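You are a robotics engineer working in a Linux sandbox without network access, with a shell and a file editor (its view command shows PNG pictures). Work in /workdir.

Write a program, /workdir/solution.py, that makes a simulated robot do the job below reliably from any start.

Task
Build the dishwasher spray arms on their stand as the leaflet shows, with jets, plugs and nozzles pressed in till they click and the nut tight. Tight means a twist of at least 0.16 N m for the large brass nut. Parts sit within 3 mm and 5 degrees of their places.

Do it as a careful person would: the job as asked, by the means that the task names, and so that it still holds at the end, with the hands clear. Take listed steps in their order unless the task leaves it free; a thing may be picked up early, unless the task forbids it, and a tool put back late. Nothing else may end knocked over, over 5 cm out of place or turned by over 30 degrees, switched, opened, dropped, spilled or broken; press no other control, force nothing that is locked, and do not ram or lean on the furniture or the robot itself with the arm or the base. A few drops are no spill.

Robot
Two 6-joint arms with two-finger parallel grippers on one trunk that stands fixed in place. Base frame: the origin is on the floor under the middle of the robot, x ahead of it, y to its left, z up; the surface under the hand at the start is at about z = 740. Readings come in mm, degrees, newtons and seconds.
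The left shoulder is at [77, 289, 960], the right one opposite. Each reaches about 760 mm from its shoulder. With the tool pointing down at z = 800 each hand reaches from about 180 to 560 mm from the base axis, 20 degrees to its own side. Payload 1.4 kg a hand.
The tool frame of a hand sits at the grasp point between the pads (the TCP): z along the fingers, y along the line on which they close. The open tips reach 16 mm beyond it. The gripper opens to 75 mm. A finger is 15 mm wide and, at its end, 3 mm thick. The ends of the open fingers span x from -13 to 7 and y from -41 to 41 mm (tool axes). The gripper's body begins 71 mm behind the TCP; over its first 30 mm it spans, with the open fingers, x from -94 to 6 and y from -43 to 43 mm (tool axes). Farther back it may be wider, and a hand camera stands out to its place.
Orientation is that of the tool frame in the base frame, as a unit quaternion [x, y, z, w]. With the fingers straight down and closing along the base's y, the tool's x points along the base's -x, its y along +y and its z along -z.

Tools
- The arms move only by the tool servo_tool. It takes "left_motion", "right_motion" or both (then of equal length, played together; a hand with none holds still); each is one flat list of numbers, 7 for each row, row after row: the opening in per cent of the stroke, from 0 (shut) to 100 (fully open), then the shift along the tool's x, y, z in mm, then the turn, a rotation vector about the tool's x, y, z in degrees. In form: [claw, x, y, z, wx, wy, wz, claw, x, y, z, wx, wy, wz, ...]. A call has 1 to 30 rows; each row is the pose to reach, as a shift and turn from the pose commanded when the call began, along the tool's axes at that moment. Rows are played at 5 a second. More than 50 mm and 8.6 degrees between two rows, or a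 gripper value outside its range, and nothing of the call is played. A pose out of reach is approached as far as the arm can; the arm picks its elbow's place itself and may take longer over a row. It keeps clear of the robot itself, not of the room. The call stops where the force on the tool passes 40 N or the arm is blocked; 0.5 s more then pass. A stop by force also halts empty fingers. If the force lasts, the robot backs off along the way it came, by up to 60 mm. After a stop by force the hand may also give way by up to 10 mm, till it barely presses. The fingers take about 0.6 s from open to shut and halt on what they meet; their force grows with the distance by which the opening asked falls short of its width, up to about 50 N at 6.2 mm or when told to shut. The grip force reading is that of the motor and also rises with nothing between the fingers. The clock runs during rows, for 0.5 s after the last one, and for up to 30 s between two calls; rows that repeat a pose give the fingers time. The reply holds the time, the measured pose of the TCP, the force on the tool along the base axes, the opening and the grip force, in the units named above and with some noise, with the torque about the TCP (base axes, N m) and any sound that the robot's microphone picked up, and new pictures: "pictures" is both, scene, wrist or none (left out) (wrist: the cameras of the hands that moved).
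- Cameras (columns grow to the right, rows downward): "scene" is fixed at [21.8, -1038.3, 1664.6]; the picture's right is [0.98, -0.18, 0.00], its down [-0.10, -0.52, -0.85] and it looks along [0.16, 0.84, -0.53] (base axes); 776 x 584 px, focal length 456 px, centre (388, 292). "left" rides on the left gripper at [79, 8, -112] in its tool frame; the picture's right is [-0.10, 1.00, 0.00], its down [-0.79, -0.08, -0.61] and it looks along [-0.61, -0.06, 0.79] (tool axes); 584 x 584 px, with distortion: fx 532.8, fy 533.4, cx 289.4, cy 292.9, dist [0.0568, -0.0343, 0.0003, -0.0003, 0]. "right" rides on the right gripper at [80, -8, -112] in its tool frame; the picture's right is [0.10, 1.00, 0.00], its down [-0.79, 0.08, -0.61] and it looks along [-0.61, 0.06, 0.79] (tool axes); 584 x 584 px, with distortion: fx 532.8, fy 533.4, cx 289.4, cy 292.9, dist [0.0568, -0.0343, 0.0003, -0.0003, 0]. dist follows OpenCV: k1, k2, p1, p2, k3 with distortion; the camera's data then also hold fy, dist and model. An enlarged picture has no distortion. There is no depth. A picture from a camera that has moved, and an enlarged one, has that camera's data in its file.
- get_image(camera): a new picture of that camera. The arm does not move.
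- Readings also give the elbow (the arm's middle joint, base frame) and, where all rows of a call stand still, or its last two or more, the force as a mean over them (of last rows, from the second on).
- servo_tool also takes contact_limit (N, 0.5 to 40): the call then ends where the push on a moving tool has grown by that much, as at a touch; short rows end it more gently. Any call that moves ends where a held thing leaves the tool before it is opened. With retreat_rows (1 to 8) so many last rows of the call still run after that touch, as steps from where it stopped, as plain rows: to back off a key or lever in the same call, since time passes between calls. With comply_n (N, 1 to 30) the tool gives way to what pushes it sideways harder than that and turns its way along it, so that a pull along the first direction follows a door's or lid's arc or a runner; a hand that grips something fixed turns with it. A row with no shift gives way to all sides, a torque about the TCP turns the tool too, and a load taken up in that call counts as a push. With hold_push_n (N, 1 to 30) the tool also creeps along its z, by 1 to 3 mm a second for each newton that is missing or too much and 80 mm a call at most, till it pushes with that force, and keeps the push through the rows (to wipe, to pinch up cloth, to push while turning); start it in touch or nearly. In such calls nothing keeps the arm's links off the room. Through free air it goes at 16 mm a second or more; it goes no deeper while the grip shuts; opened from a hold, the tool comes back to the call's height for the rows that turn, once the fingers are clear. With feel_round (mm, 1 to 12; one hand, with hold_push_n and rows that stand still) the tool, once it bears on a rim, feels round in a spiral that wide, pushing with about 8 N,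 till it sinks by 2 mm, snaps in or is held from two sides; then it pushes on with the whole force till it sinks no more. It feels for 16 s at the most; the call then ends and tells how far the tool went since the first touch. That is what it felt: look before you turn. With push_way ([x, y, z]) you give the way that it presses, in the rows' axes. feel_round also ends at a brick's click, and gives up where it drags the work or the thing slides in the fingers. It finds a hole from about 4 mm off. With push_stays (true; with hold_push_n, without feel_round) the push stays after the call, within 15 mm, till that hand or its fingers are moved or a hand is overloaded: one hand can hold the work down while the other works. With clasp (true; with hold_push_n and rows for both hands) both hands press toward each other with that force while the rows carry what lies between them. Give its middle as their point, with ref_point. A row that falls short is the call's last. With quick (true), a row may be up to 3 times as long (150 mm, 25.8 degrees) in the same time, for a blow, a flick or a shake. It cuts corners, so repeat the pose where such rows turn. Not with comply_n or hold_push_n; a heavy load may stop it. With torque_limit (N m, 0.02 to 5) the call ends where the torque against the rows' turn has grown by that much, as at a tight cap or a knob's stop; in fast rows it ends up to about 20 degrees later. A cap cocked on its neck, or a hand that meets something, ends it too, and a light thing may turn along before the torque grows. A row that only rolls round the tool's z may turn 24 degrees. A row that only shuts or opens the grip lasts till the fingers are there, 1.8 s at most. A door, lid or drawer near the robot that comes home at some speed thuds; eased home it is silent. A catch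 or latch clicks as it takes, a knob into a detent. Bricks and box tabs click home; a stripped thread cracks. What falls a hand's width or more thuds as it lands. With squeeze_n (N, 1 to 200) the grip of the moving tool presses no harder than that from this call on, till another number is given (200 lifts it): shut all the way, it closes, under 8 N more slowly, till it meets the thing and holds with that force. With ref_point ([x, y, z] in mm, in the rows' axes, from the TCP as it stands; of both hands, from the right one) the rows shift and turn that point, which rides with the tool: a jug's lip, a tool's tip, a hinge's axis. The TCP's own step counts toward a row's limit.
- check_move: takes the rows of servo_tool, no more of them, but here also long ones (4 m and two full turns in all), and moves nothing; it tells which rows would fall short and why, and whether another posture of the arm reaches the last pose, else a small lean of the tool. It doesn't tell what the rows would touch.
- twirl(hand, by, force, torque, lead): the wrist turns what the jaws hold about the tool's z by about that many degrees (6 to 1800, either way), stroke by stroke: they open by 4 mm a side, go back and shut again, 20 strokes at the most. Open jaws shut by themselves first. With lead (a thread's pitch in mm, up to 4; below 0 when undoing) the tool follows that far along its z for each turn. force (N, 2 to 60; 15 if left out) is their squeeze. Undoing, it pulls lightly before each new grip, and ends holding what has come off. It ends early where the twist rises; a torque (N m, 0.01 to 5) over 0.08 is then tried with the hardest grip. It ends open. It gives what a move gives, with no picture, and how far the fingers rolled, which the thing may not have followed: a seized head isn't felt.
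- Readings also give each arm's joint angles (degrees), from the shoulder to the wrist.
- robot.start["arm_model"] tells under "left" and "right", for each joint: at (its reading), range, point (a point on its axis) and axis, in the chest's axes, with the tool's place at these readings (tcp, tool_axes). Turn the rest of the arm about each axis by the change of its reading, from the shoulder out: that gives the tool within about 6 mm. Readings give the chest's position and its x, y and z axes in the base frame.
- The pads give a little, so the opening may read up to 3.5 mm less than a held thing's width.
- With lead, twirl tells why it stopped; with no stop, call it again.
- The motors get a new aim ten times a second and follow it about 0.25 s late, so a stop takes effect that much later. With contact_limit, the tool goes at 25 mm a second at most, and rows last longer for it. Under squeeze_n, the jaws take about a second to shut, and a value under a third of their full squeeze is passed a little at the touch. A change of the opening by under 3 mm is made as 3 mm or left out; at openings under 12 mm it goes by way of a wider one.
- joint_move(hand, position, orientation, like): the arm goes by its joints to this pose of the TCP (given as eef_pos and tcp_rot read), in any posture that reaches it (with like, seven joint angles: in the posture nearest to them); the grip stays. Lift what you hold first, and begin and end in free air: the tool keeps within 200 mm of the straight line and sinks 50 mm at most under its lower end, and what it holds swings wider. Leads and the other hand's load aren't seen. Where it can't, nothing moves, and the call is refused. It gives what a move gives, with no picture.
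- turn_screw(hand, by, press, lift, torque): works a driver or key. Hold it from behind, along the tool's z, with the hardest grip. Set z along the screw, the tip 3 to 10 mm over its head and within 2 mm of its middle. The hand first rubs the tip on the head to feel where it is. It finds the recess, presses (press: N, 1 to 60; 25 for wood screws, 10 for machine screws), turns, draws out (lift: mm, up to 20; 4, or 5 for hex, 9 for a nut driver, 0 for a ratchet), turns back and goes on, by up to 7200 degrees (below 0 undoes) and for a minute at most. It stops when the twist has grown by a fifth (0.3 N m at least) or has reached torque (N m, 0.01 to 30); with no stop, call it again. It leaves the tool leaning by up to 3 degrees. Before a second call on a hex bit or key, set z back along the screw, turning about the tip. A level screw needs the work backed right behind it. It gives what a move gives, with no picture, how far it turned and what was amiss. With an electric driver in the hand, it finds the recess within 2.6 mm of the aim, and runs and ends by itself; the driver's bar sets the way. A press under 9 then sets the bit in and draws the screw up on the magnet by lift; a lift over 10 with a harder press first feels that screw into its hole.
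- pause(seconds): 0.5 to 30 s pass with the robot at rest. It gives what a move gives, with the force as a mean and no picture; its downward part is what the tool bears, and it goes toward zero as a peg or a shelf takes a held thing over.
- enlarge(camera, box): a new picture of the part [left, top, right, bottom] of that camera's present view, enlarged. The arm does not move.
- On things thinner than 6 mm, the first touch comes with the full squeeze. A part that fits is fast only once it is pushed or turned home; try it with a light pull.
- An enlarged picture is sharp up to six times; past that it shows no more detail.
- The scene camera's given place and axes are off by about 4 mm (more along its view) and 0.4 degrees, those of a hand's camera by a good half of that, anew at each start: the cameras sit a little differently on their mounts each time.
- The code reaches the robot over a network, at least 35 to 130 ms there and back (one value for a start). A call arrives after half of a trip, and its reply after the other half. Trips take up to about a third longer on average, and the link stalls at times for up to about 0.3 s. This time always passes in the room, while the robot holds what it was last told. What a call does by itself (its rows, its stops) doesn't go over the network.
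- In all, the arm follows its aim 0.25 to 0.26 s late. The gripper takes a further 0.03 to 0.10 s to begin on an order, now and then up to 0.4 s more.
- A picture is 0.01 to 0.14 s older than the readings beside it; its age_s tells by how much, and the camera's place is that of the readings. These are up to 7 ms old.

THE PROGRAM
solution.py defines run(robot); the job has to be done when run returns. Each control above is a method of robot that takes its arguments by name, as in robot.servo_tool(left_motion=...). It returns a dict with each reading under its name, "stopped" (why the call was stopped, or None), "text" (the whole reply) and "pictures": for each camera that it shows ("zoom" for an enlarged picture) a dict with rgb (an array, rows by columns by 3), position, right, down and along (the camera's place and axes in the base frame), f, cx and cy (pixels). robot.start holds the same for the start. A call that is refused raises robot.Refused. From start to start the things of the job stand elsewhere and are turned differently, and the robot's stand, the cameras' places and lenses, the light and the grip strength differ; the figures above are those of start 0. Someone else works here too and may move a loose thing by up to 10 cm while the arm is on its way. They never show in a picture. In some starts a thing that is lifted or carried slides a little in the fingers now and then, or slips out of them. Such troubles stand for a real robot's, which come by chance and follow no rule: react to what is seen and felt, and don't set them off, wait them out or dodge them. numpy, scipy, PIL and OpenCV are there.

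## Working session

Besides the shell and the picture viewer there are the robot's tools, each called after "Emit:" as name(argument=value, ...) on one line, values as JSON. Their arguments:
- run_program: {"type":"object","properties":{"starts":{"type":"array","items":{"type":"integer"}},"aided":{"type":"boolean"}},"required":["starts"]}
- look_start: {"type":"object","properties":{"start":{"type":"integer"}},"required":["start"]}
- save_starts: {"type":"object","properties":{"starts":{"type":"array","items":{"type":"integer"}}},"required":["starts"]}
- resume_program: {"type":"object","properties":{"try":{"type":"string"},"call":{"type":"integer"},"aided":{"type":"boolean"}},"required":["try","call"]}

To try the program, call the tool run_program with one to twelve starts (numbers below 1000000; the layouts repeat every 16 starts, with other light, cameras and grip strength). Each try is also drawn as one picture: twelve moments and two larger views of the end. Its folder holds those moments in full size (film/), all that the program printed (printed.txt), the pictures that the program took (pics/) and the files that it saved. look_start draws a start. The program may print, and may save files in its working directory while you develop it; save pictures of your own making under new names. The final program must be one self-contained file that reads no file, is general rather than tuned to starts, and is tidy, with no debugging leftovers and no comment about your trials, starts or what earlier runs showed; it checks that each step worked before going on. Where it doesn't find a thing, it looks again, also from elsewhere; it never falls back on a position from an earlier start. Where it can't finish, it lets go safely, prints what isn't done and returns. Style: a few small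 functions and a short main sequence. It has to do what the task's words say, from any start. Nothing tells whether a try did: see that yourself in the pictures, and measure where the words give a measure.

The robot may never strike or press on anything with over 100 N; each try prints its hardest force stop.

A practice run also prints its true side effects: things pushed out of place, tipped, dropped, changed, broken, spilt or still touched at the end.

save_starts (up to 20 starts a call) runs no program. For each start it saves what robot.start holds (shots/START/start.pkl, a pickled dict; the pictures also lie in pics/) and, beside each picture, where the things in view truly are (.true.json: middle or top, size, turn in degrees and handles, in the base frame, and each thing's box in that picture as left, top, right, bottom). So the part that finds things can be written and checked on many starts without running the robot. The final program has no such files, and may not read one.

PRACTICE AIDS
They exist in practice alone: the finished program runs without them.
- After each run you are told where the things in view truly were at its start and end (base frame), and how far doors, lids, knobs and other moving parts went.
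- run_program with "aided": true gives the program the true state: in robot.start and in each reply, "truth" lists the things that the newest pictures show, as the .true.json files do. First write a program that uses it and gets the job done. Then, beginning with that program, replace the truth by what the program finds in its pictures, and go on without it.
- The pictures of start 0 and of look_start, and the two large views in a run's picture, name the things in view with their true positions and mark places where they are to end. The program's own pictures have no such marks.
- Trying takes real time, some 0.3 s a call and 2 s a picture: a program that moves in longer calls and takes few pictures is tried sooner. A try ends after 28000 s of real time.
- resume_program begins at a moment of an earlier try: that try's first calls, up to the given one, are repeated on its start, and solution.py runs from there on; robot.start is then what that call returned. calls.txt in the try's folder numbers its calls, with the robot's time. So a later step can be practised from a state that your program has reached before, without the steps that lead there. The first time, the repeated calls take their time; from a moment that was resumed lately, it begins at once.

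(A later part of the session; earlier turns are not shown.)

```bash
cd /workdir; cat src/i_build.py
```

```text
# ---------------------------------------------------------------- threading things on the spindle

SEATS = (45, 61, 87, 110, 123, 135.5)       # the middles of what is on the spindle, over the table
ALL_ROUND = np.arange(0, 360, 10) * DEG


def move_stand(bench, place):
    """Takes note of where the stand, with all that is on it, has been seen."""
    stand = bench.stand
    shift = pose(flat(place - stand.place))
    for thing in [stand] + bench.built:
        thing.T = shift @ thing.T


def find_stand(bench):
    """Looks for the stand and the arms on it from above, in case that they have moved."""
    for aside in (0.6, -0.6, 1.3, -1.3):
        view = bench.sight(bench.stand.place + UP * 35, 350, aside)
        for thing in bench.built:
            view.hide(thing.shape, thing.T, 3)
        T, score = max(find_fixture([view], STAND, TABLE, lambda points: norm(points - bench.stand.place) < 160),
                       fit([view], STAND, bench.stand.T, near(bench.stand.T, (8, 8, 0.1), (0.1, 0.1, 3)), (5, 2.5, 1.5)), key=best_fit)
        note('find stand', score)  #D
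        if score > 0.2:
            move_stand(bench, T[:3, 3])
            view.unmask()
            return find_angles(bench, view)
    raise Trouble("the stand was not found")


def draw_nearer(bench):
    """Slides the stand a little toward the robot if it stands at the very end of the arms' reach."""
    stand, toward, grip = bench.stand, heading(np.pi), np.array([-2.0, 0.0, 5.0])
    hand = min(bench.hands, key=lambda hand: norm(stand.place - hand.base))
    way = min(norm((stand.place - hand.base)[:2]) - 582, 38 - norm(stand.place - bench.home))
    others = bench.loose(REST, JET_BOARD, NOZZLE_BOARD, *PARTS)
    while way > 8 and any(thing.top_at(stand.place + toward * way + circle(82, 0, count=90)).any() for thing in others):
        way -= 4
    if way <= 8:
        return
    bench.travel(hand, hand.solve(placed(leaning(bearing(stand.place - hand.base), 48 * DEG), grip, stand.place + UP * 64)), 45)
    hand.grip(0, 200)
    start = hand.where(grip)
    for force in np.arange(3, 24, 1.5):
        if abs(hand.opening - 13) < 4 and (left := way - (hand.where(grip) - start) @ toward) > 2:
            hand.push(grip, toward * force, min(left, 12))
            note('draw', force, hand.where(grip) - start, hand.reply[hand.name + '_wrist_force'], hand.opening)  #D
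    move_stand(bench, stand.place + toward * ((hand.where(grip) - start) @ toward))
    hand.grip(45)
    hand.withdraw()
    find_stand(bench)
    note('drawn', way, stand.place - bench.home); tr('stand')  #D


def spindle_end(bench, hand):
    """Where the foot of the spindle is, by its upper end as seen past the thing in the hand."""
    start, bodies = bench.stand.T, SPINDLE.bodies
    shown = np.vstack([carry(start, block(19, 19, 100, 152)), hand.where(hand.load.place + block(18, 18, -18, 18))])
    view = refit_load(hand, hand.close_up(shown))
    if bench.built:
        last = bench.built[-1].shape
        collar = last.bodies[last.is_arm] + UP * SEATS[len(bench.built) - 1]
        bodies = [collar, bodies[0].clip((-9, -9, collar[:, 2].max()), None), *bodies[1:]]
    shape = Shape("spindle", None, bodies, SPINDLE.rims)
    T, score = seek(view, shape, start, 10, near(start, (3, 3, 3), (0.2, 0.2, 0.2)))
    note('spindle', T[:3, 3], T[:3, 3] - bench.stand.place, score, 'load', hand.where(hand.load.place) - T[:3, 3], (hand.pose() @ hand.load.T)[:2, 2] / DEG); show(view, view.load, (shape, T), text='spindle %.2f' % score)  #D
    if score < 0.33:
        raise Trouble("the spindle is not where it was")
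    return carry(T, UP * 140) - UP * 140


def over_spindle(bench, shape, leans, seat):
    """Holds a thing beside the spindle's end. Gives the hand, its azimuth and the foot of the spindle."""
    clear = 152 - shape.bottom
    goal = Goal(pose(bench.stand.place + UP * seat), leans, ALL_ROUND, np.linspace(2, clear + 3 - seat, 5))
    hand, tool = fetch(bench, shape, goal)
    azimuth = bearing(tool[:3, 1]) - np.pi / 2
    asides = [heading(azimuth + side) * (shape.width / 2 + 14) for side in (np.pi / 2, -np.pi / 2)]
    aside = min(asides, key=lambda aside: norm(goal.T[:3, 3] + aside - hand.base))
    bench.travel(hand, hand.solve(upright(hand.load.T, bench.stand.place + UP * clear + aside, azimuth)))
    return hand, azimuth, spindle_end(bench, hand)


def seated(view, shape, T):
    """The pose of a thing that should sit here on the spindle; None if the picture does not show it."""
    found, score = seek(view, shape, T, 8, near(T, (3, 3, 3), (2, 2, 3)))
    note('seated', (found - T)[:3, 3], found[:3, 2], score); show(view, (shape, found), text='seated %.2f' % score); tr(shape.name[-4:] + '|stand')  #D
    return frame(T[:3, 3], UP, found[:3, 0]) if score > 0.3 and abs(found[2, 3] - T[2, 3]) < 6 else None


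def thread(bench, shape):
    """Slides a ring, the spacer or a spray arm down the spindle."""
    seat = SEATS[len(bench.built)]
    leans = {lean: abs(lean - 35) / 25 for lean in range(25, 46 if shape.is_arm else 51, 5)}
    hand, azimuth, foot = over_spindle(bench, shape, leans, seat)

    def tool(height):
        return upright(hand.load.T, foot + UP * height, azimuth)

    hand.glide(tool(152 - shape.bottom), pace=8)
    hand.settle(tool(149 - shape.bottom), hand.load.place, 1.2, UP, 2.5, tries=4)
    hand.glide(tool(entered := max(120 - shape.bottom, seat + 1)), pace=5)
    miss = hand.where(hand.load.place) - foot - UP * entered
    note('entered', miss, hand.reply[hand.name + '_wrist_force'])  #D
    if miss[2] > 17 or norm(miss[:2]) > 9:
        hand.slide(UP * 35)
        raise Trouble(f"the {shape.name} does not go on the spindle")
    foot += flat(miss) * (norm(miss[:2]) > 2)
    with contextlib.suppress(Stopped):      # from here on it can only slide down to its seat
        hand.glide(tool(seat + 1), pace=7)
    note('down', hand.where(hand.load.place) - foot, hand.reply[hand.name + '_wrist_force'])  #D
    T = frame(bench.stand.place + UP * seat, UP, release(hand).T[:3, 0])
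    found = seated(hand.close_up(carry(T, block(60 if shape.is_arm else 26, 26, -26, 26))), shape, T)
    if found is None and (found := seated(bench.sight(T[:3, 3], 260, 0), shape, T)) is None:
        raise Trouble(f"the {shape.name} does not sit in its place")
    bench.built.append(Thing(shape, found))
    bench.things.append(bench.built[-1])


# ---------------------------------------------------------------- turning the spray arms

def find_angles(bench, view):
    """Measures which way the spray arms point, the upper one first."""
    for arm in bench.arms()[::-1]:
        starts = [pose(arm.place) @ turn(2, bearing(arm.T[:3, 0]) + angle * DEG) for angle in range(-88, 92, 4)]
        starts = sorted(starts, key=lambda T: clearness(view, arm.shape, T, 4))[-3:]
        T, score = max((fit([view], arm.shape, T, near(T, (1.5, 1.5, 0.5), (0.7, 0.7, 3)), (5, 3, 1.5, 1)) for T in starts), key=best_fit)
        note('angle', arm.shape.name, bearing(T[:3, 0]) / DEG, (T - arm.T)[:3, 3], score); show(view, (arm.shape, T), text='angle %.2f' % score)  #D
        if sum(colours_shown(view, arm.shape, T @ turn(2, np.pi))) > sum(colours_shown(view, arm.shape, T)) + 0.6:
            T = T @ turn(2, np.pi)
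        note('colours', np.array(colours_shown(view, arm.shape, T)), np.array(colours_shown(view, arm.shape, T @ turn(2, np.pi))))  #D
        if score > 0.25:
            arm.T = frame(arm.place, UP, T[:3, 0])
        elif arm is bench.arms()[-1]:
            raise Trouble(f"the {arm.shape.name} was not seen on the stand")
        view.hide(arm.shape, arm.T, 2)


def pushes(bench, arm, start, angle):
    """The ways to push an arm round by an angle with the shut fingertips: (cost, hand, path)."""
    way, level = np.sign(angle), arm.place + UP * (arm.shape.top - 12)
    after = Thing(arm.shape, arm.T @ turn(2, angle))
    for hand, end, lean, aside in itertools.product([hand for hand in bench.hands if not hand.load], (0, np.pi), (20, 45), (-40, 0, 40)):
        axes = leaning(bearing(arm.place - hand.base) + aside * DEG, lean * DEG)

        def posture(turned, height=0):
            return hand.solve(placed(axes, PINCH + (0, 0, 3), level + heading(start + end + turned) * 90 + UP * height), 3 * DEG)

        def lag(thing, turned, gap, heights):
            """How far behind the bar the fingertips are when they have this gap to it."""
            room = Room([bench.table, thing], hand, 0)
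            for behind in np.arange(8, 40, 1.5) * DEG:
                path = [posture(turned - way * behind, height) for height in heights]
                if all(q is not None for q in path) and room.clearance(*path) > gap:
                    return behind
            return np.nan

        if any(posture(turned) is None for turned in (-way * 0.4, angle - way * 0.25)):
            continue
        first, last = -way * lag(arm, 0, 7, (0, 15, 30)), angle - way * lag(after, angle, 0, (0,))
        if np.isnan(first + last):
            continue
        path = [posture(first, height) for height in (45, 30, 18, 8)]
        path += [posture(turned) for turned in np.linspace(first, last, int(abs(last - first) / (5 * DEG)) + 3)]
        path += [posture(last - way * 0.1, height) for height in (0, 15, 30, 45)]
        if all(q is not None for q in path):
            gap = Room([thing for thing in bench.things if thing is not arm], hand, 0).clearance(*path[::2])
            if gap > 3:
                yield max(hand.strain(q) for q in path) + np.exp(-gap / 6) + 3 * abs(angle - last) + abs(hand.q - path[0]).max() / 3, hand, path


def swing(bench, arm, target, within):
    """Pushes a spray arm round till it points this way."""
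    for _ in range(8):
        now = bearing(arm.T[:3, 0])
        angle = (target - now + np.pi) % (2 * np.pi) - np.pi
        note('swing', now / DEG, target / DEG)  #D
        if abs(angle) < within:
            return
        steps = [np.clip(angle, -most * DEG, most * DEG) for most in (110, 70, 40, 20)]
        for step in dict.fromkeys(steps + [-np.sign(angle) * most * DEG for most in (110, 70)]):
            if ways := list(pushes(bench, arm, now, step)):
                break
        else:
            raise Trouble(f"the {arm.shape.name} cannot be turned")
        _, hand, path = min(ways, key=cheapest)
        bench.travel(hand, path[0], 0)
        arm.T = arm.T @ turn(2, step)
        hand.follow(path[1:-4] + path[-5:-4] * 2 + path[-4:])
        find_angles(bench, bench.sight(arm.place, 300, 0))
    raise Trouble(f"the {arm.shape.name} does not turn as it should")


def line_up(bench):
    """Turns the rinse arm till it lies along the wash arm."""
    find_angles(bench, bench.sight(bench.arms()[1].place, 300, 0))
    for _ in range(4):
        lower, upper = (bearing(arm.T[:3, 0]) for arm in bench.arms())
        note('line up', half_turn(lower - upper) / DEG); tr('arm$')  #D
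        if abs(half_turn(lower - upper)) < 3.5 * DEG:
            return
        swing(bench, bench.arms()[1], upper + half_turn(lower - upper), 3 * DEG)
    raise Trouble("the spray arms are not in line")


# ---------------------------------------------------------------- jets, plugs and nozzles

def tilted(arm, T, hole):
    """The turn by which a bar, loose on the spindle, gives way to a push at this hole."""
    return twist([0, 0, 0, *np.cross(UP, T[:3, 0]) * np.sign(hole[0]) * 0.88 / arm.shape.top])


def hole_goal(arm, hole, shape):
    across = bearing(arm.T[:3, 1]) + np.r_[-45:46:15, 135:226:15] * DEG
    leans = {-46: 0, -52: 0.3} | ({-22: 0, -34: 0} if shape is PLUG else {})
    return Goal(pose(carry(arm.T, hole) + UP * 7) @ tilted(arm, arm.T, hole), leans, across, (0, 14, 32))


def next_hole(bench, arm, shape):
    """Chooses the hole that is filled next; turns the arm first if that pays."""
    holes = [hole for hole, part in arm.shape.holes if part is shape]
    holder = bench.holder()
    side = holder.side if holder else np.sign(np.median([thing.place[1] for thing in bench.search(shape)]))

    def costs(T):
        now, arm.T = arm.T, T
        planners = [Planner(bench, shape, hole_goal(arm, hole, shape)._replace(leans={-46: 0})) for hole in holes]
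        arm.T = now
        return [min([7] + [cost + (3 if holder else 1.5) * (hand.side != side) for (hand, _), cost in planner.onward.items()])
                for planner in planners]

    if min(now := costs(arm.T)) > 1.2:
        turns = {angle: costs(arm.T @ turn(2, angle * DEG)) for angle in range(-165, 181, 15) if angle}
        angle = min(turns, key=lambda angle: min(turns[angle]) + np.mean(turns[angle]) / 2 + abs(angle) / 300)
        note('holes', np.array(now), angle, np.array(turns[angle]))  #D
        if min(turns[angle]) < min(now) - 0.8:
            swing(bench, arm, bearing(arm.T[:3, 0]) + angle * DEG, 7 * DEG)
            now = costs(arm.T)
    note('holes', np.array(now))  #D
    return holes[np.argmin(now)]


def measure(hand, arm, hole, level, spread):
    """Measures the held part and the bar, whose height is known to this spread, in one picture. Gives the bar's pose."""
    view = refit_load(hand, hand.close_up(carry(level, hole + block(46 if arm.shape.colour is None else 66, 18, 0, 20))))
    fits = []
    for angle in (0, 7, -7, 14, -14, 22, -22, 30, -30):
        start = level @ turn(2, angle * DEG)
        fits.append(seek(view, arm.shape, start, 8, near(start, (0.6, 0.6, spread), (0.1, 0.1, 0.75), start[:3, :3])))
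        if fits[-1][1] > 0.5:
            break
    T, score = max(fits, key=best_fit)
    rel = inverse(T) @ hand.pose() @ hand.load.T; note('measure', carry(rel, UP * hand.load.shape.bottom) - hole, rel[:2, 2] / DEG, (T - arm.T)[:3, 3], round(bearing(T[:3, 0]) / DEG, 1), len(fits), score); show(view, view.load, (arm.shape, T), text='aim %.2f' % score)  #D
    if score < 0.38:
        raise Trouble(f"the {arm.shape.name} is not where it was")
    arm.T = frame(arm.place, UP, T[:3, 0])
    return frame(T[:3, 3], UP, T[:3, 0])


def aim(hand, arm, hole, azimuth):
    """Brings the stem's tip just over the hole, tilted as the bar will tilt. Gives the tip and the hole's mouth."""
    level = arm.T
    for attempt in range(9):
        level = measure(hand, arm, hole, level, 0.05 if attempt else 1)
        tip, mouth = carry(hand.load.T, UP * hand.load.shape.bottom), carry(level, hole)
        axes, slope = tilted(arm, level, hole) @ upright(hand.load.T, mouth, azimuth), hand.arc(tip) / hand.arc(tip)[2]
        off = hand.where(tip) - mouth - UP
        landing = norm((off - slope * off[2])[:2])
        note('landing', landing, off[2])  #D
        if landing < 0.45 + 0.04 * attempt and off[2] < 6:
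            return tip, mouth
        if off[2] > 9:
            hand.glide(placed(axes, tip, mouth + UP + slope * 5))
            hand.settle(placed(axes, tip, mouth + UP + slope * 4.5), tip, 0.7, unit(slope), 1.2, 0.8 * DEG, tries=3)
        else:
            hand.settle(placed(axes, tip, mouth + UP + slope * 3), tip, 0.3, unit(slope), 1.2, 1.2 * DEG, tries=4)
    raise Trouble(f"the {hand.load.shape.name} cannot be brought over its hole")


def press(hand, tip, mouth, give):
    """Presses harder and harder, while the bar gives way by about so much. Tells whether there was a click."""
    hand.sounds = ""
    hand.sink(tip, (hand.where(tip) - mouth)[2] + 3 + give)
    for force in (7, 13, 17, 21):
        if "snap" in hand.sounds or (mouth - hand.where(tip))[2] > 21 + force:
            break
        with contextlib.suppress(Stopped):
            hand.push(tip, -UP * force)
        note('push', force, hand.where(tip) - mouth, hand.reply[hand.name + '_wrist_force'], hand.opening)  #D
    if "snap" not in hand.sounds: show(hand.close_up(mouth + block(40, 40, -10, 20)), text='no snap')  #D
    hand.push(tip, -UP, rows=2)
    return "snap" in hand.sounds


def press_in(bench, shape):
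    """Puts one jet, plug or nozzle into the upper arm and presses it till it clicks."""
    arm = bench.arms()[-1]
    hole = next_hole(bench, arm, shape)
    hand, tool = fetch(bench, shape, hole_goal(arm, hole, shape))
    azimuth = bearing(tool[:3, 1]) - np.pi / 2
    bench.travel(hand, hand.solve(pose(UP * 24 - heading(azimuth) * 4) @ tool, -2 * DEG))
    for _ in range(2):
        tip, mouth = aim(hand, arm, hole, azimuth)
        if press(hand, tip, mouth, abs(hole[0]) * 0.88 / arm.shape.top):
            release(hand, 5)
            arm.shape = filled(arm.shape, hole, shape)
            return
        for height in (-3, 22):     # held upright, the stem comes out without taking the bar along
            hand.glide(placed(upright(hand.load.T, mouth, azimuth), tip, mouth + UP * height), pace=6)
    hand.load.badly_held = True
    raise Trouble(f"a {shape.name} does not click in")


# ---------------------------------------------------------------- the nut

NUT_GRIP = np.array([3.0, 0.0, 14.0])
PITCH = 1.25


def set_nut(bench):
    """Sets the nut on the end of the spindle."""
    hand, azimuth, foot = over_spindle(bench, NUT, {lean: abs(lean - 35) / 25 for lean in range(25, 56, 5)}, 144)
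    middle = hand.load.place
    hand.glide(upright(hand.load.T, foot + UP * 159, azimuth), pace=8)
    for _ in range(3):
        foot, arc = spindle_end(bench, hand), hand.arc(middle)
        for attempt in range(2):
            hover = upright(hand.load.T, foot + UP * 151.5 + arc / arc[2] * 4, azimuth)
            hand.settle(hover, hand.load.place, 0.4, arc, 1.2, tries=5)
            foot = foot if attempt else spindle_end(bench, hand)
        hand.sink(middle, 11)
        refit_load(hand)
        note('nut down', hand.where(hand.load.place) - foot)  #D
        if hand.where(hand.load.place)[2] - foot[2] < 148.5:
            nut = release(hand, 14)
            nut.T = pose(bench.stand.place + UP * 144.2)
            bench.things.append(nut)
            return bench.built.append(nut)
        hand.glide(upright(hand.load.T, foot + UP * 158, azimuth), pace=6)
    raise Trouble("the nut does not go on the thread")


def measure_nut(bench, hand, middle):
    """Where the nut is, and the gap between it and the ring."""
    view = hand.close_up(middle + block(24, 24, -26, 14))
    T, sure = max((fit([view], NUT, pose(middle + UP * rise), near(pose(middle), (4, 4, 3), (0.5, 0.5, 0.5)), (4, 2, 1, 0.6, 0.4, 0.3))
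                   for rise in (0, -3, 3)), key=best_fit)
    view.hide(NUT, T, 0.6)
    under = pose(T[:3, 3] + UP * (123 + TABLE - middle[2]))
    S, score = max((fit([view], RING, up(under, rise), near(under, (0.4, 0.4, 4), (0.2, 0.2, 0.2)), (2, 1, 0.6, 0.4, 0.3))
                    for rise in (0, -2, 2)), key=best_fit)
    note('nut', T[:3, 3], T[2, 3] - S[2, 3] - 12.5, sure, score, [(x['centre'], x['yaw']) for x in truth('nut')]); show(view, (NUT, T), (RING, S), text='nut')  #D
    if sure < 0.3:
        raise Trouble("the nut is not on the spindle")
    return T[:3, 3], T[2, 3] - S[2, 3] - 12.5


def widest_stroke(bench, middle):
    """The hand, the lean and the azimuths of the longest turn about the nut."""
    ways = []
    for hand, lean in itertools.product(bench.hands, np.arange(30, 61, 5) * DEG):
        room, run = Room([thing for thing in bench.things if thing is not bench.built[-1]], hand, 46), []
        for azimuth in bearing(middle - hand.base) + np.arange(-110, 111, 5) * DEG:
            q = hand.solve(placed(leaning(azimuth, lean), NUT_GRIP, middle), 6 * DEG)
            run = run + [azimuth] if q is not None and hand.strain(q) < 1.5 and room.clearance(q) > 2 else []
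            ways.append((abs(lean - 35 * DEG) / (2 * DEG) - min(len(run), 30), hand, lean, run))
    return min(ways, key=cheapest)[1:]


def tighten(bench):
    """Screws the nut down, stroke by stroke, till it resists with well over the twist that is asked."""
    nut = bench.built[-1]
    hand, lean, azimuths = widest_stroke(bench, bench.stand.place + UP * 136)
    note('stroke', hand.name, lean / DEG, len(azimuths) * 5)  #D
    if len(azimuths) < 6:
        raise Trouble("the nut is out of reach")

    def tool(azimuth):
        return placed(leaning(azimuth, lean), NUT_GRIP, middle + UP)

    middle, halfway = nut.place, len(azimuths) // 2
    bench.travel(hand, hand.solve(up(tool(azimuths[halfway]), 22)), 46)
    middle, _ = measure_nut(bench, hand, middle)
    hand.glide(tool(azimuths[halfway]), pace=7)
    hand.follow([hand.solve(tool(azimuth), -3 * DEG) for azimuth in azimuths[halfway:]])
    advance = PITCH * (azimuths[-1] - azimuths[0]) / (2 * np.pi)
    for stroke in range(int(18 / advance)):
        if stroke % 3 == 0:
            middle, gap = measure_nut(bench, hand, middle)
            nut.T = pose(bench.stand.place + UP * (SEATS[-1] + gap))
            hand.settle(tool(azimuths[-1]), NUT_GRIP, 1.5, tries=1)
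        hand.grip(0, 25, 6)
        try:
            hand.follow([hand.solve(tool(azimuth), -3 * DEG) for azimuth in azimuths[-2::-1]], **({"torque_limit": 0.25} if gap < 1.5 else {}))
            tight = False
        except Stopped:
            tight = gap < 1.5
        note('stroke', stroke, gap, hand.opening, hand.reply[hand.name + '_moment'], hand.sounds)  #D
        hand.grip(46, 200, 3)
        if tight and measure_nut(bench, hand, middle)[1] < 0.7:
            return hand.withdraw()
        middle, gap = middle - UP * min(advance, max(gap, 0)), gap - advance
        now = azimuths[0] + (bearing(hand.pose()[:3, 1]) - np.pi / 2 - azimuths[0] + 1) % (2 * np.pi) - 1
        hand.follow([hand.solve(tool(azimuth), -3 * DEG) for azimuth in azimuths if azimuth > now or azimuth == azimuths[-1]])
    raise Trouble("the nut does not get tight")
```

```bash
cd /workdir; cat src/f_bench.py src/g_plan.py
```

```text
# ---------------------------------------------------------------- looking about

LARGE = {STAND: 0, RINSE_ARM: 22, WASH_ARM: 25, JET_BOARD: 0, NOZZLE_BOARD: 0}      # heights over the table
LOOKOUTS = [np.array([x, y * side, TABLE]) for side in (-1, 1)
            for x, y in ((560, 70), (340, 70), (340, 270), (380, 450), (560, 440), (580, 270))]


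class Bench:
    """The two hands and what is known of the things on the table."""

    def __init__(self, robot):
        self.hands = [Hand(robot, name) for name in ("left", "right")]
        self.table = slab("table", pose((600, 0, TABLE)), 900, 900, -40, 0)
        self.leaflet = self.stand = self.home = None        # home: where the stand was found
        self.things = [self.table]
        self.built = []             # the things that are on the spindle
        self.last_seen = {}         # for each shape, where one went missing

    def loose(self, *shapes):
        return [thing for thing in self.things if thing.shape in shapes and thing not in self.built]

    def holder(self):
        return next((hand for hand in self.hands if hand.load), None)

    def arms(self):
        return self.built[1:4:2]

    def forget(self, thing):
        self.things.remove(thing)
        self.last_seen[thing.shape] = flat(thing.place) + UP * TABLE

    def floor(self, points):
        """The height of what a small part would lie on at these points."""
        under = [self.table] + self.loose(STAND, JET_BOARD, NOZZLE_BOARD, REST)
        return np.max([thing.top_at(points) for thing in under], axis=0)

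    def room(self, hand, *skip, gap=None):
        return Room([thing for thing in self.things if thing not in skip], hand, gap, hand.load)

    def park(self, hand):
        q = np.array([45 * hand.side, -14, 32, 62, 0, 0]) * DEG
        if abs(q - hand.q).max() > 5 * DEG:
            hand.follow(self.room(hand).route(hand.q, q))

    def travel(self, hand, q, gap=None):
        """Moves one hand to a posture, with the other one out of its way; sets its opening where there is room."""
        if q is None:
            raise Trouble(f"the {hand.name} arm cannot reach that far")
        self.park(self.hands[hand.side > 0])
        if gap not in (None, hand.gap):
            for _ in range(3):
                if min(self.room(hand, gap=passing).clearance(hand.q) for passing in np.linspace(hand.gap, gap, 4)) < 6:
                    hand.withdraw()
            hand.gap = gap
        hand.follow(self.room(hand).route(hand.q, q))

    def sight(self, point, distance, aside):
        """A picture from above a point, with the hand turned by about `aside` from straight ahead."""
        ways = []
        for hand in self.hands:
            spot, gap = carry(hand.mount @ turn(0, 0.27 if hand.load else 0.2), UP * distance), hand.gap if hand.load else STROKE
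            bias = 2 * (hand.side * point[1] < 0) + (0 if not hand.load else 20 if hand.load.shape.is_arm else -2.5)
            for azimuth, lean in itertools.product(np.arange(-90, 91, 22.5) * DEG, np.arange(-35, 46, 10) * DEG):
                q = hand.solve(placed(leaning(bearing(point - hand.base) + azimuth, lean), spot, point), 4 * DEG)
                if q is not None:
                    ways.append((bias + hand.strain(q) + lean + 0.4 * abs(azimuth - aside * hand.side), hand, q, gap))
        for _, hand, q, gap in sorted(ways, key=cheapest):
            if self.room(hand, gap=gap).clearance(q) > 15:
                self.travel(hand, q, gap)
                return hand.picture()
        raise Trouble("no place was found to look from")

    def unclaimed(self, points):
        """Which of these points lie neither behind the leaflet nor on the stand or a spray arm."""
        local = carry(inverse(self.leaflet.T), points)
        free = (local[:, 2] < -10) | (abs(local[:, 1]) > 260)
        for thing in self.loose(WASH_ARM, RINSE_ARM):
            free &= thing.top_at(points) == 0
        return free

    def hide_known(self, view, margin):
        for thing in self.loose(*PARTS, WASH_ARM, RINSE_ARM) + self.built:
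            if view.scale(thing.place) < 40:
                view.hide(thing.shape, thing.T, margin)

    def scan(self, point, aside):
        """Looks down on a point from high up, and notes the small parts that are not yet known."""
        view = self.sight(point, 370, aside)
        keep(view, 'sweep')  #D
        for shapes, spot in parts_seen(view):
            self.hide_known(view, 3)
            if view.shows(spot[None])[0] and self.unclaimed(spot[None])[0]:
                self.identify(view.hand, shapes, spot)
        view.unmask()
        return view

    def identify(self, hand, shapes, spot):
        """Takes a close look at a spot, and notes the parts of these shapes that lie there."""
        view = hand.close_up(spot + circle(37, 0))
        for _ in range(1 if RING in shapes else 3):
            self.hide_known(view, 1.2)
            T, score, shape = max(((*recognise(view, shape, spot), shape) for shape in shapes), key=best_fit)
            if score: note('identify', shape.name, T[:3, 3], T[:3, 2], score); show(view, (shape, T), text='%s %.2f' % (shape.name[-6:], score))  #D
            if score < (0.42 if shape.colour else 0.34):
                return
            part = Thing(shape, T @ turn(0, np.pi) if shape in (RING, SPACER) and T[2, 2] < 0 else T)
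            part.view = view
            self.things.append(part)

    def anchor(self):
        """Puts the parts that were just seen where their pictures show them on the table or a board."""
        for part in self.loose(*PARTS):
            view, part.view = part.view, None
            if view is None:
                continue
            ray, floor = part.place - view.eye, self.floor(part.place[None])[0]
            drop = floor - carry(part.T, part.shape.cloud)[:, 2].min()
            if abs(drop) > 19 or not self.unclaimed(part.place[None])[0]:
                self.things.remove(part)
            part.T = pose(ray / ray[2] * drop * (abs(drop) < 5)) @ part.T
            for board in self.loose(JET_BOARD, NOZZLE_BOARD):
                T, score = fit([view], board.shape, board.T, near(board.T, (0.5, 0.5, 0.01), (0.003,) * 3), (3.5, 2, 1))
                if score > 0.3:
                    part.T = board.T @ inverse(T) @ part.T
                    note('anchor', part.shape.name, part.place, drop, (board.T - T)[:3, 3], score)  #D

    def locate(self, shape, views):
        """Notes a large thing if these pictures show it."""
        T, score = find_fixture(views, shape, TABLE + LARGE[shape], self.unclaimed)
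        note('locate', shape.name, None if T is None else T[:3, 3], score)  #D
        if score > 0.25:
            self.things.append(Thing(shape, T))

    def survey(self):
        """Finds the things of the job."""
        unknown, views = slab("not yet seen", self.table.T, 900, 900, 0, 155), []
        self.things = [self.table, self.leaflet, unknown]
        for aside in (1.3, -1.3, 0):
            views += [self.scan(point, aside) for point in LOOKOUTS]
            for shape in LARGE:
                if not self.loose(shape):
                    self.locate(shape, views)
            if all(self.loose(shape) for shape in LARGE):
                break
        self.things.remove(unknown)
        for shape in (STAND, WASH_ARM, RINSE_ARM):
            if not self.loose(shape):
                raise Trouble(f"the {shape.name} was not found")
        self.stand, steel, green = (self.loose(shape)[0] for shape in (STAND, WASH_ARM, RINSE_ARM))
        self.home = self.stand.place.copy()
        self.things.append(Thing(REST, steel.T @ pose((0, 30 * np.sign(carry(inverse(steel.T), green.place)[1]), -25))))
        self.anchor()

    def search(self, shape):
        """The loose things of this shape; if none is known, looks about till one is found."""
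        places, views = [(point, aside) for aside in (-1.3, 0, 1.3) for point in LOOKOUTS], []
        if shape in self.last_seen:
            lost = self.last_seen[shape]
            places[:12] = sorted(places[:12], key=lambda place: norm(place[0] - lost))
            places[:0] = [(lost, 1.0), (lost, -1.0)]
        elif shape.colour in ("blue", "red"):
            places[:12] = places[11::-1]
        for point, aside in places:
            if self.loose(shape):
                break
            try:
                views.append(self.scan(point, aside))
            except Trouble:
                continue
            if shape in LARGE:
                self.locate(shape, views[-3:])
            self.anchor()
        if not self.loose(shape):
            raise Trouble(f"no {shape.name} was found")
        return self.loose(shape)


def leaflet_postures(hand, target):
    """Postures, high over the table, that show the leaflet with every joint at many angles."""
    postures = []
    for x, y, z, roll in ((300, 60, 1120, 0), (330, 260, 1100, 75), (420, 160, 1030, -40), (330, -20, 1020, -80),
                          (430, 10, 1120, 45), (360, 330, 1000, 0), (260, 160, 1060, 100), (400, 230, 1150, -90)):
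        eye = np.array([x, y * hand.side, z])
        level = frame(eye, target - eye, np.cross(UP, target - eye))
        rolled = (hand.solve(level @ turn(2, roll * hand.side * share * DEG) @ turn(0, -0.17) @ inverse(hand.mount), 2 * DEG)
                  for share in (1, 0.8, 0.6, 0.3))
        postures += [q for q in rolled if q is not None and hand.pose(q)[2, 3] > 915][:1]
    return sorted(postures, key=lambda q: q[5])


def find_leaflet(bench):
    """Looks at the leaflet from many sides, which also calibrates the arms and their cameras."""
    views = []
    for y in (110, -120, 300):
        for hand in bench.hands:
            bench.park(bench.hands[hand.side > 0])
            for q in leaflet_postures(hand, np.array([760, y, 860])):
                hand.follow(hand.sweep(q))
                views.append(hand.picture())
        if found := calibrate(bench.hands, views):
            (_, normal), spots = found
            bench.leaflet = slab("leaflet", frame(np.median(spots, 0), normal, UP), 190, 260, -3, 20)
            bench.things.append(bench.leaflet)
            return
    raise Trouble("the leaflet was not found")


# ---------------------------------------------------------------- choosing how to hold things

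PINCH = np.array([2.0, 0.0, 11.5])      # where the fingertips hold small things
Goal = collections.namedtuple("Goal", "T leans azimuths heights")
Grasp = collections.namedtuple("Grasp", "cost hand held gap")


def holding(shape, lean):
    """A thing's pose in the tool's frame, when the fingers lean like this against its axis."""
    if shape in PUSH_FITS and abs(lean) < 65 * DEG:
        return inverse(placed(leaning(0, lean), np.array([-1.2, 0, 14.3]), UP * -1))
    depth = PINCH if shape.top < 7.9 else np.array([0, 0, 6])
    return inverse(placed(leaning(0, lean), depth, UP * max(shape.top - 6, 0) / 2 * (abs(lean) < 40 * DEG)))


def squared(shape, held):
    """A pose in the tool's frame as the jaws leave it: in the middle, and square to the pads."""
    if abs(held[1, 2]) > 0.7:
        way = np.array([0, np.sign(held[1, 2]), 0])
        return frame(held[:3, 3] * (1, 0, 1) - way * (shape.top + shape.bottom) / 2, way, held[:3, 0])
    return frame(held[:3, 3] * (1, 0, 1), held[:3, 2] * (1, 0, 1), held[:3, 0])


def width_held(shape, held):
    return shape.top - shape.bottom if abs(held[1, 2]) > 0.7 else shape.width


def tool_poses(thing, lean, wide):
    """The tool poses that take a thing with this lean against its axis, or end to end if lean is None."""
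    shape, T = thing.shape, thing.T
    if wide and abs(T[2, 2]) < 0.2:
        skewed = [Thing(shape, pose(thing.place) @ turn(2, skew * DEG) @ pose(axes=T[:3, :3])) for skew in (0, -20, 20)]
        return [tool for other in skewed for tool in tool_poses(other, lean, False)]
    if lean is None:
        middle = carry(T, UP * (shape.top + shape.bottom) / 2)
        return [placed(leaning(bearing(T[:3, 2]) + side * np.pi / 2, lean * DEG), PINCH, middle)
                for side in (-1, 1) for lean in (0, 20, 38) if abs(T[2, 2]) < 0.2]
    if shape.is_arm:
        roll = np.arcsin(T[2, 1])
        turns = [turn(0, -roll * share) @ turn(2, spin) for spin in (0, np.pi) for share in ((0, 0.4) if abs(roll) > 0.15 else (1,))]
    elif abs(T[2, 2]) > 0.9:
        turns = [turn(2, spin * DEG) for spin in range(0, 360, 15)]
    else:
        turns = [turn(2, bearing(T[2, :3]) + spin * DEG) for spin in (0, 180, 14, -14, 166, 194)]
    poses = [T @ spin @ inverse(holding(shape, lean)) for spin in turns]
    return [tool for tool in poses if tool[2, 2] < -0.55]


class Planner:
    """Weighs the ways to take one thing and to bring it to its goal."""

    def __init__(self, bench, shape, goal):
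        self.bench, self.shape, self.goal = bench, shape, goal
        self.onward = {(hand, lean): cost for hand in bench.hands for lean, extra in goal.leans.items()
                       if (cost := extra + self.setting(hand, holding(shape, lean * DEG))[0]) < np.inf}

    def setting(self, hand, held):
        """The best tool pose that holds the thing upright at the goal, after its cost."""
        room = Room(self.bench.things, hand, self.shape.width + (4 if self.shape in PUSH_FITS else 10))
        if self.shape.is_arm:
            room.balls = np.vstack([room.balls, [ball for ball in held_balls(Thing(self.shape, held)) if norm(ball[:3]) > 50]])
        tools = [self.goal.T @ upright(held, 0, azimuth) for azimuth in self.goal.azimuths]
        return min(((room.cost(tool, self.goal.heights), tool) for tool in tools), key=cheapest)

    def grasps(self, thing, options, least=0.0):
        """For each (hand, lean) that can take the thing as it lies, the best grasp."""
        found, rooms = {}, {}
        for hand, lean in options:
            final = lean is not None and self.shape in PUSH_FITS and abs(lean) < 65
            for tool, (spare, extra) in itertools.product(tool_poses(thing, lean and lean * DEG, least < 0), ((11, 0), (5, 0.5))):
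                gap = width_held(self.shape, inverse(tool) @ thing.T) + spare
                if hand.solve(tool, 3 * DEG) is None:
                    continue
                if (hand, gap) not in rooms:
                    rooms[hand, gap] = Room([other for other in self.bench.things if other is not self.subject], hand, gap)
                for rise in (0,) if final else (0, 1.5, 3):
                    cost = rooms[hand, gap].cost(up(tool, rise), least=least) + extra + 0.2 * rise + 2 * tool[2, 1] ** 2
                    if cost < found.get((hand, lean), (np.inf,))[0]:
                        found[hand, lean] = Grasp(cost, hand, inverse(up(tool, rise)) @ thing.T, gap)
                    if cost < 2:
                        break
        return found

    def direct(self, thing, subject=None):
        """The best grasp that takes the thing straight to the goal; its cost is that of the whole way."""
        self.subject = subject or thing
        ways = [grasp._replace(cost=grasp.cost + self.onward[option]) for option, grasp in self.grasps(thing, self.onward).items()]
        return min(ways, key=cheapest, default=Grasp(np.inf, None, None, 0))

    def detour(self, thing, grasps=None):
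        """The best way to lay the thing down elsewhere first: (cost, grasp, the tool's pose there)."""
        self.subject = thing
        options = list(itertools.product(self.bench.hands, [*range(-135, 136, 15), None]))
        grasps = grasps or (self.grasps(thing, options) or self.grasps(thing, options, -2.5)).values()
        others = [other for other in self.bench.things if other is not thing]
        spots, known, ways = clear_spots(self.bench, others), {}, [(np.inf, None, None)]
        for grasp in sorted(grasps, key=cheapest):
            room, held = Room(others, grasp.hand, grasp.gap), squared(self.shape, grasp.held)
            tried = [way for way in ways[1:] if way[1].hand is grasp.hand]
            if len({id(way[1]) for way in tried}) >= 3 or grasp.cost > min(ways, key=cheapest)[0]:
                continue
            for (index, spot), azimuth in itertools.product(enumerate(spots), range(0, 360, 20)):
                tool, resting = laid_down(self.shape, held, spot, azimuth * DEG)
                cost = np.inf if tool is None else grasp.cost + room.cost(tool)
                if cost < np.inf:
                    key = index, round(bearing(resting[:3, 2]) / (10 * DEG)) * (resting[2, 2] < 0.5), round(resting[2, 2])
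                    if key not in known:
                        known[key] = min(self.direct(Thing(self.shape, resting), thing).cost, 9 + abs(spot[1]) / 200)
                    ways.append((cost + known[key], grasp, tool))
        return min(ways, key=cheapest)


def upright(held, place, azimuth):
    """The tool pose that holds a thing upright at a place, with the fingers in the plane of this azimuth."""
    return pose(place) @ turn(2, azimuth - bearing(inverse(held)[:3, 1]) + np.pi / 2) @ inverse(held)


def laid_down(shape, held, spot, azimuth):
    """The tool pose that lays a held part down on a spot, and the pose that the part comes to rest in."""
    slope = np.arctan2(*(leaning(0, 0) @ held)[[0, 2], 2])
    if abs(held[1, 2]) > 0.7:
        leans = [10 * DEG]
    elif shape in PUSH_FITS:
        leans = [slope - np.sign(slope) * tilt * DEG for tilt in (90, 105)]
    else:
        leans = [slope] + [half_turn(slope)] * (shape is not NUT) + [slope - np.sign(slope) * np.pi / 2] * int(held[2, 2] > 0)
    lean = next((lean for lean in leans if -33 * DEG < lean < 47 * DEG), min(leans, key=abs))
    if abs(lean) > 50 * DEG:
        return None, None
    axes = leaning(azimuth, lean)
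    part = pose(spot, (axes @ held)[:3, :3])
    axis = part[:3, 2]
    resting = pose(spot) if abs(axis[2]) > 0.9 else frame(spot, flat(axis), UP)
    part, resting = (up(T, spot[2] - carry(T, shape.cloud)[:, 2].min()) for T in (part, resting))
    return up(part, 1.2) @ inverse(held), resting


def clear_spots(bench, things):
    """Some level places, well inside the table and apart from each other, where a part can be laid down."""
    corners = np.vstack([carry(thing.T, thing.shape.bodies[0]) for thing in bench.loose(STAND, JET_BOARD, NOZZLE_BOARD, REST)])
    hull = cv2.convexHull(np.float32(corners[:, :2]))
    grid = np.array([(x, y, 0.0) for x in range(240, 700, 12) for y in range(-520, 560, 12)
                     if cv2.pointPolygonTest(hull, (x, y), True) > 24])
    grid[:, 2] = bench.floor(grid)
    room = np.zeros(len(grid))
    for radius in (20, 27, 35, 45):
        level = np.all([abs(bench.floor(grid + step) - grid[:, 2]) < 1 for step in circle(radius, 0, count=20)], axis=0)
        room += level * (room == (radius > 20) * room.max())
    for thing in things:
        if thing.shape in PARTS or thing.shape.is_arm or thing.shape is STAND:
            near = [norm((grid - point)[:, :2]) for point in carry(thing.T, thing.shape.cloud[::4])]
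            line = carry(thing.T, np.outer(np.linspace(-1, 1, 21), (thing.shape.radius, 0, 0)))
            room[np.min(near + [norm((grid - point)[:, :2]) - 12 for point in line], axis=0) < 30] = 0
    spots = []
    for index in np.argsort(abs(grid[:, 1]) / 300 - room):
        if room[index] and all(norm(grid[index] - spot) > 75 for spot in spots):
            spots.append(grid[index])
    return spots[:14]
```

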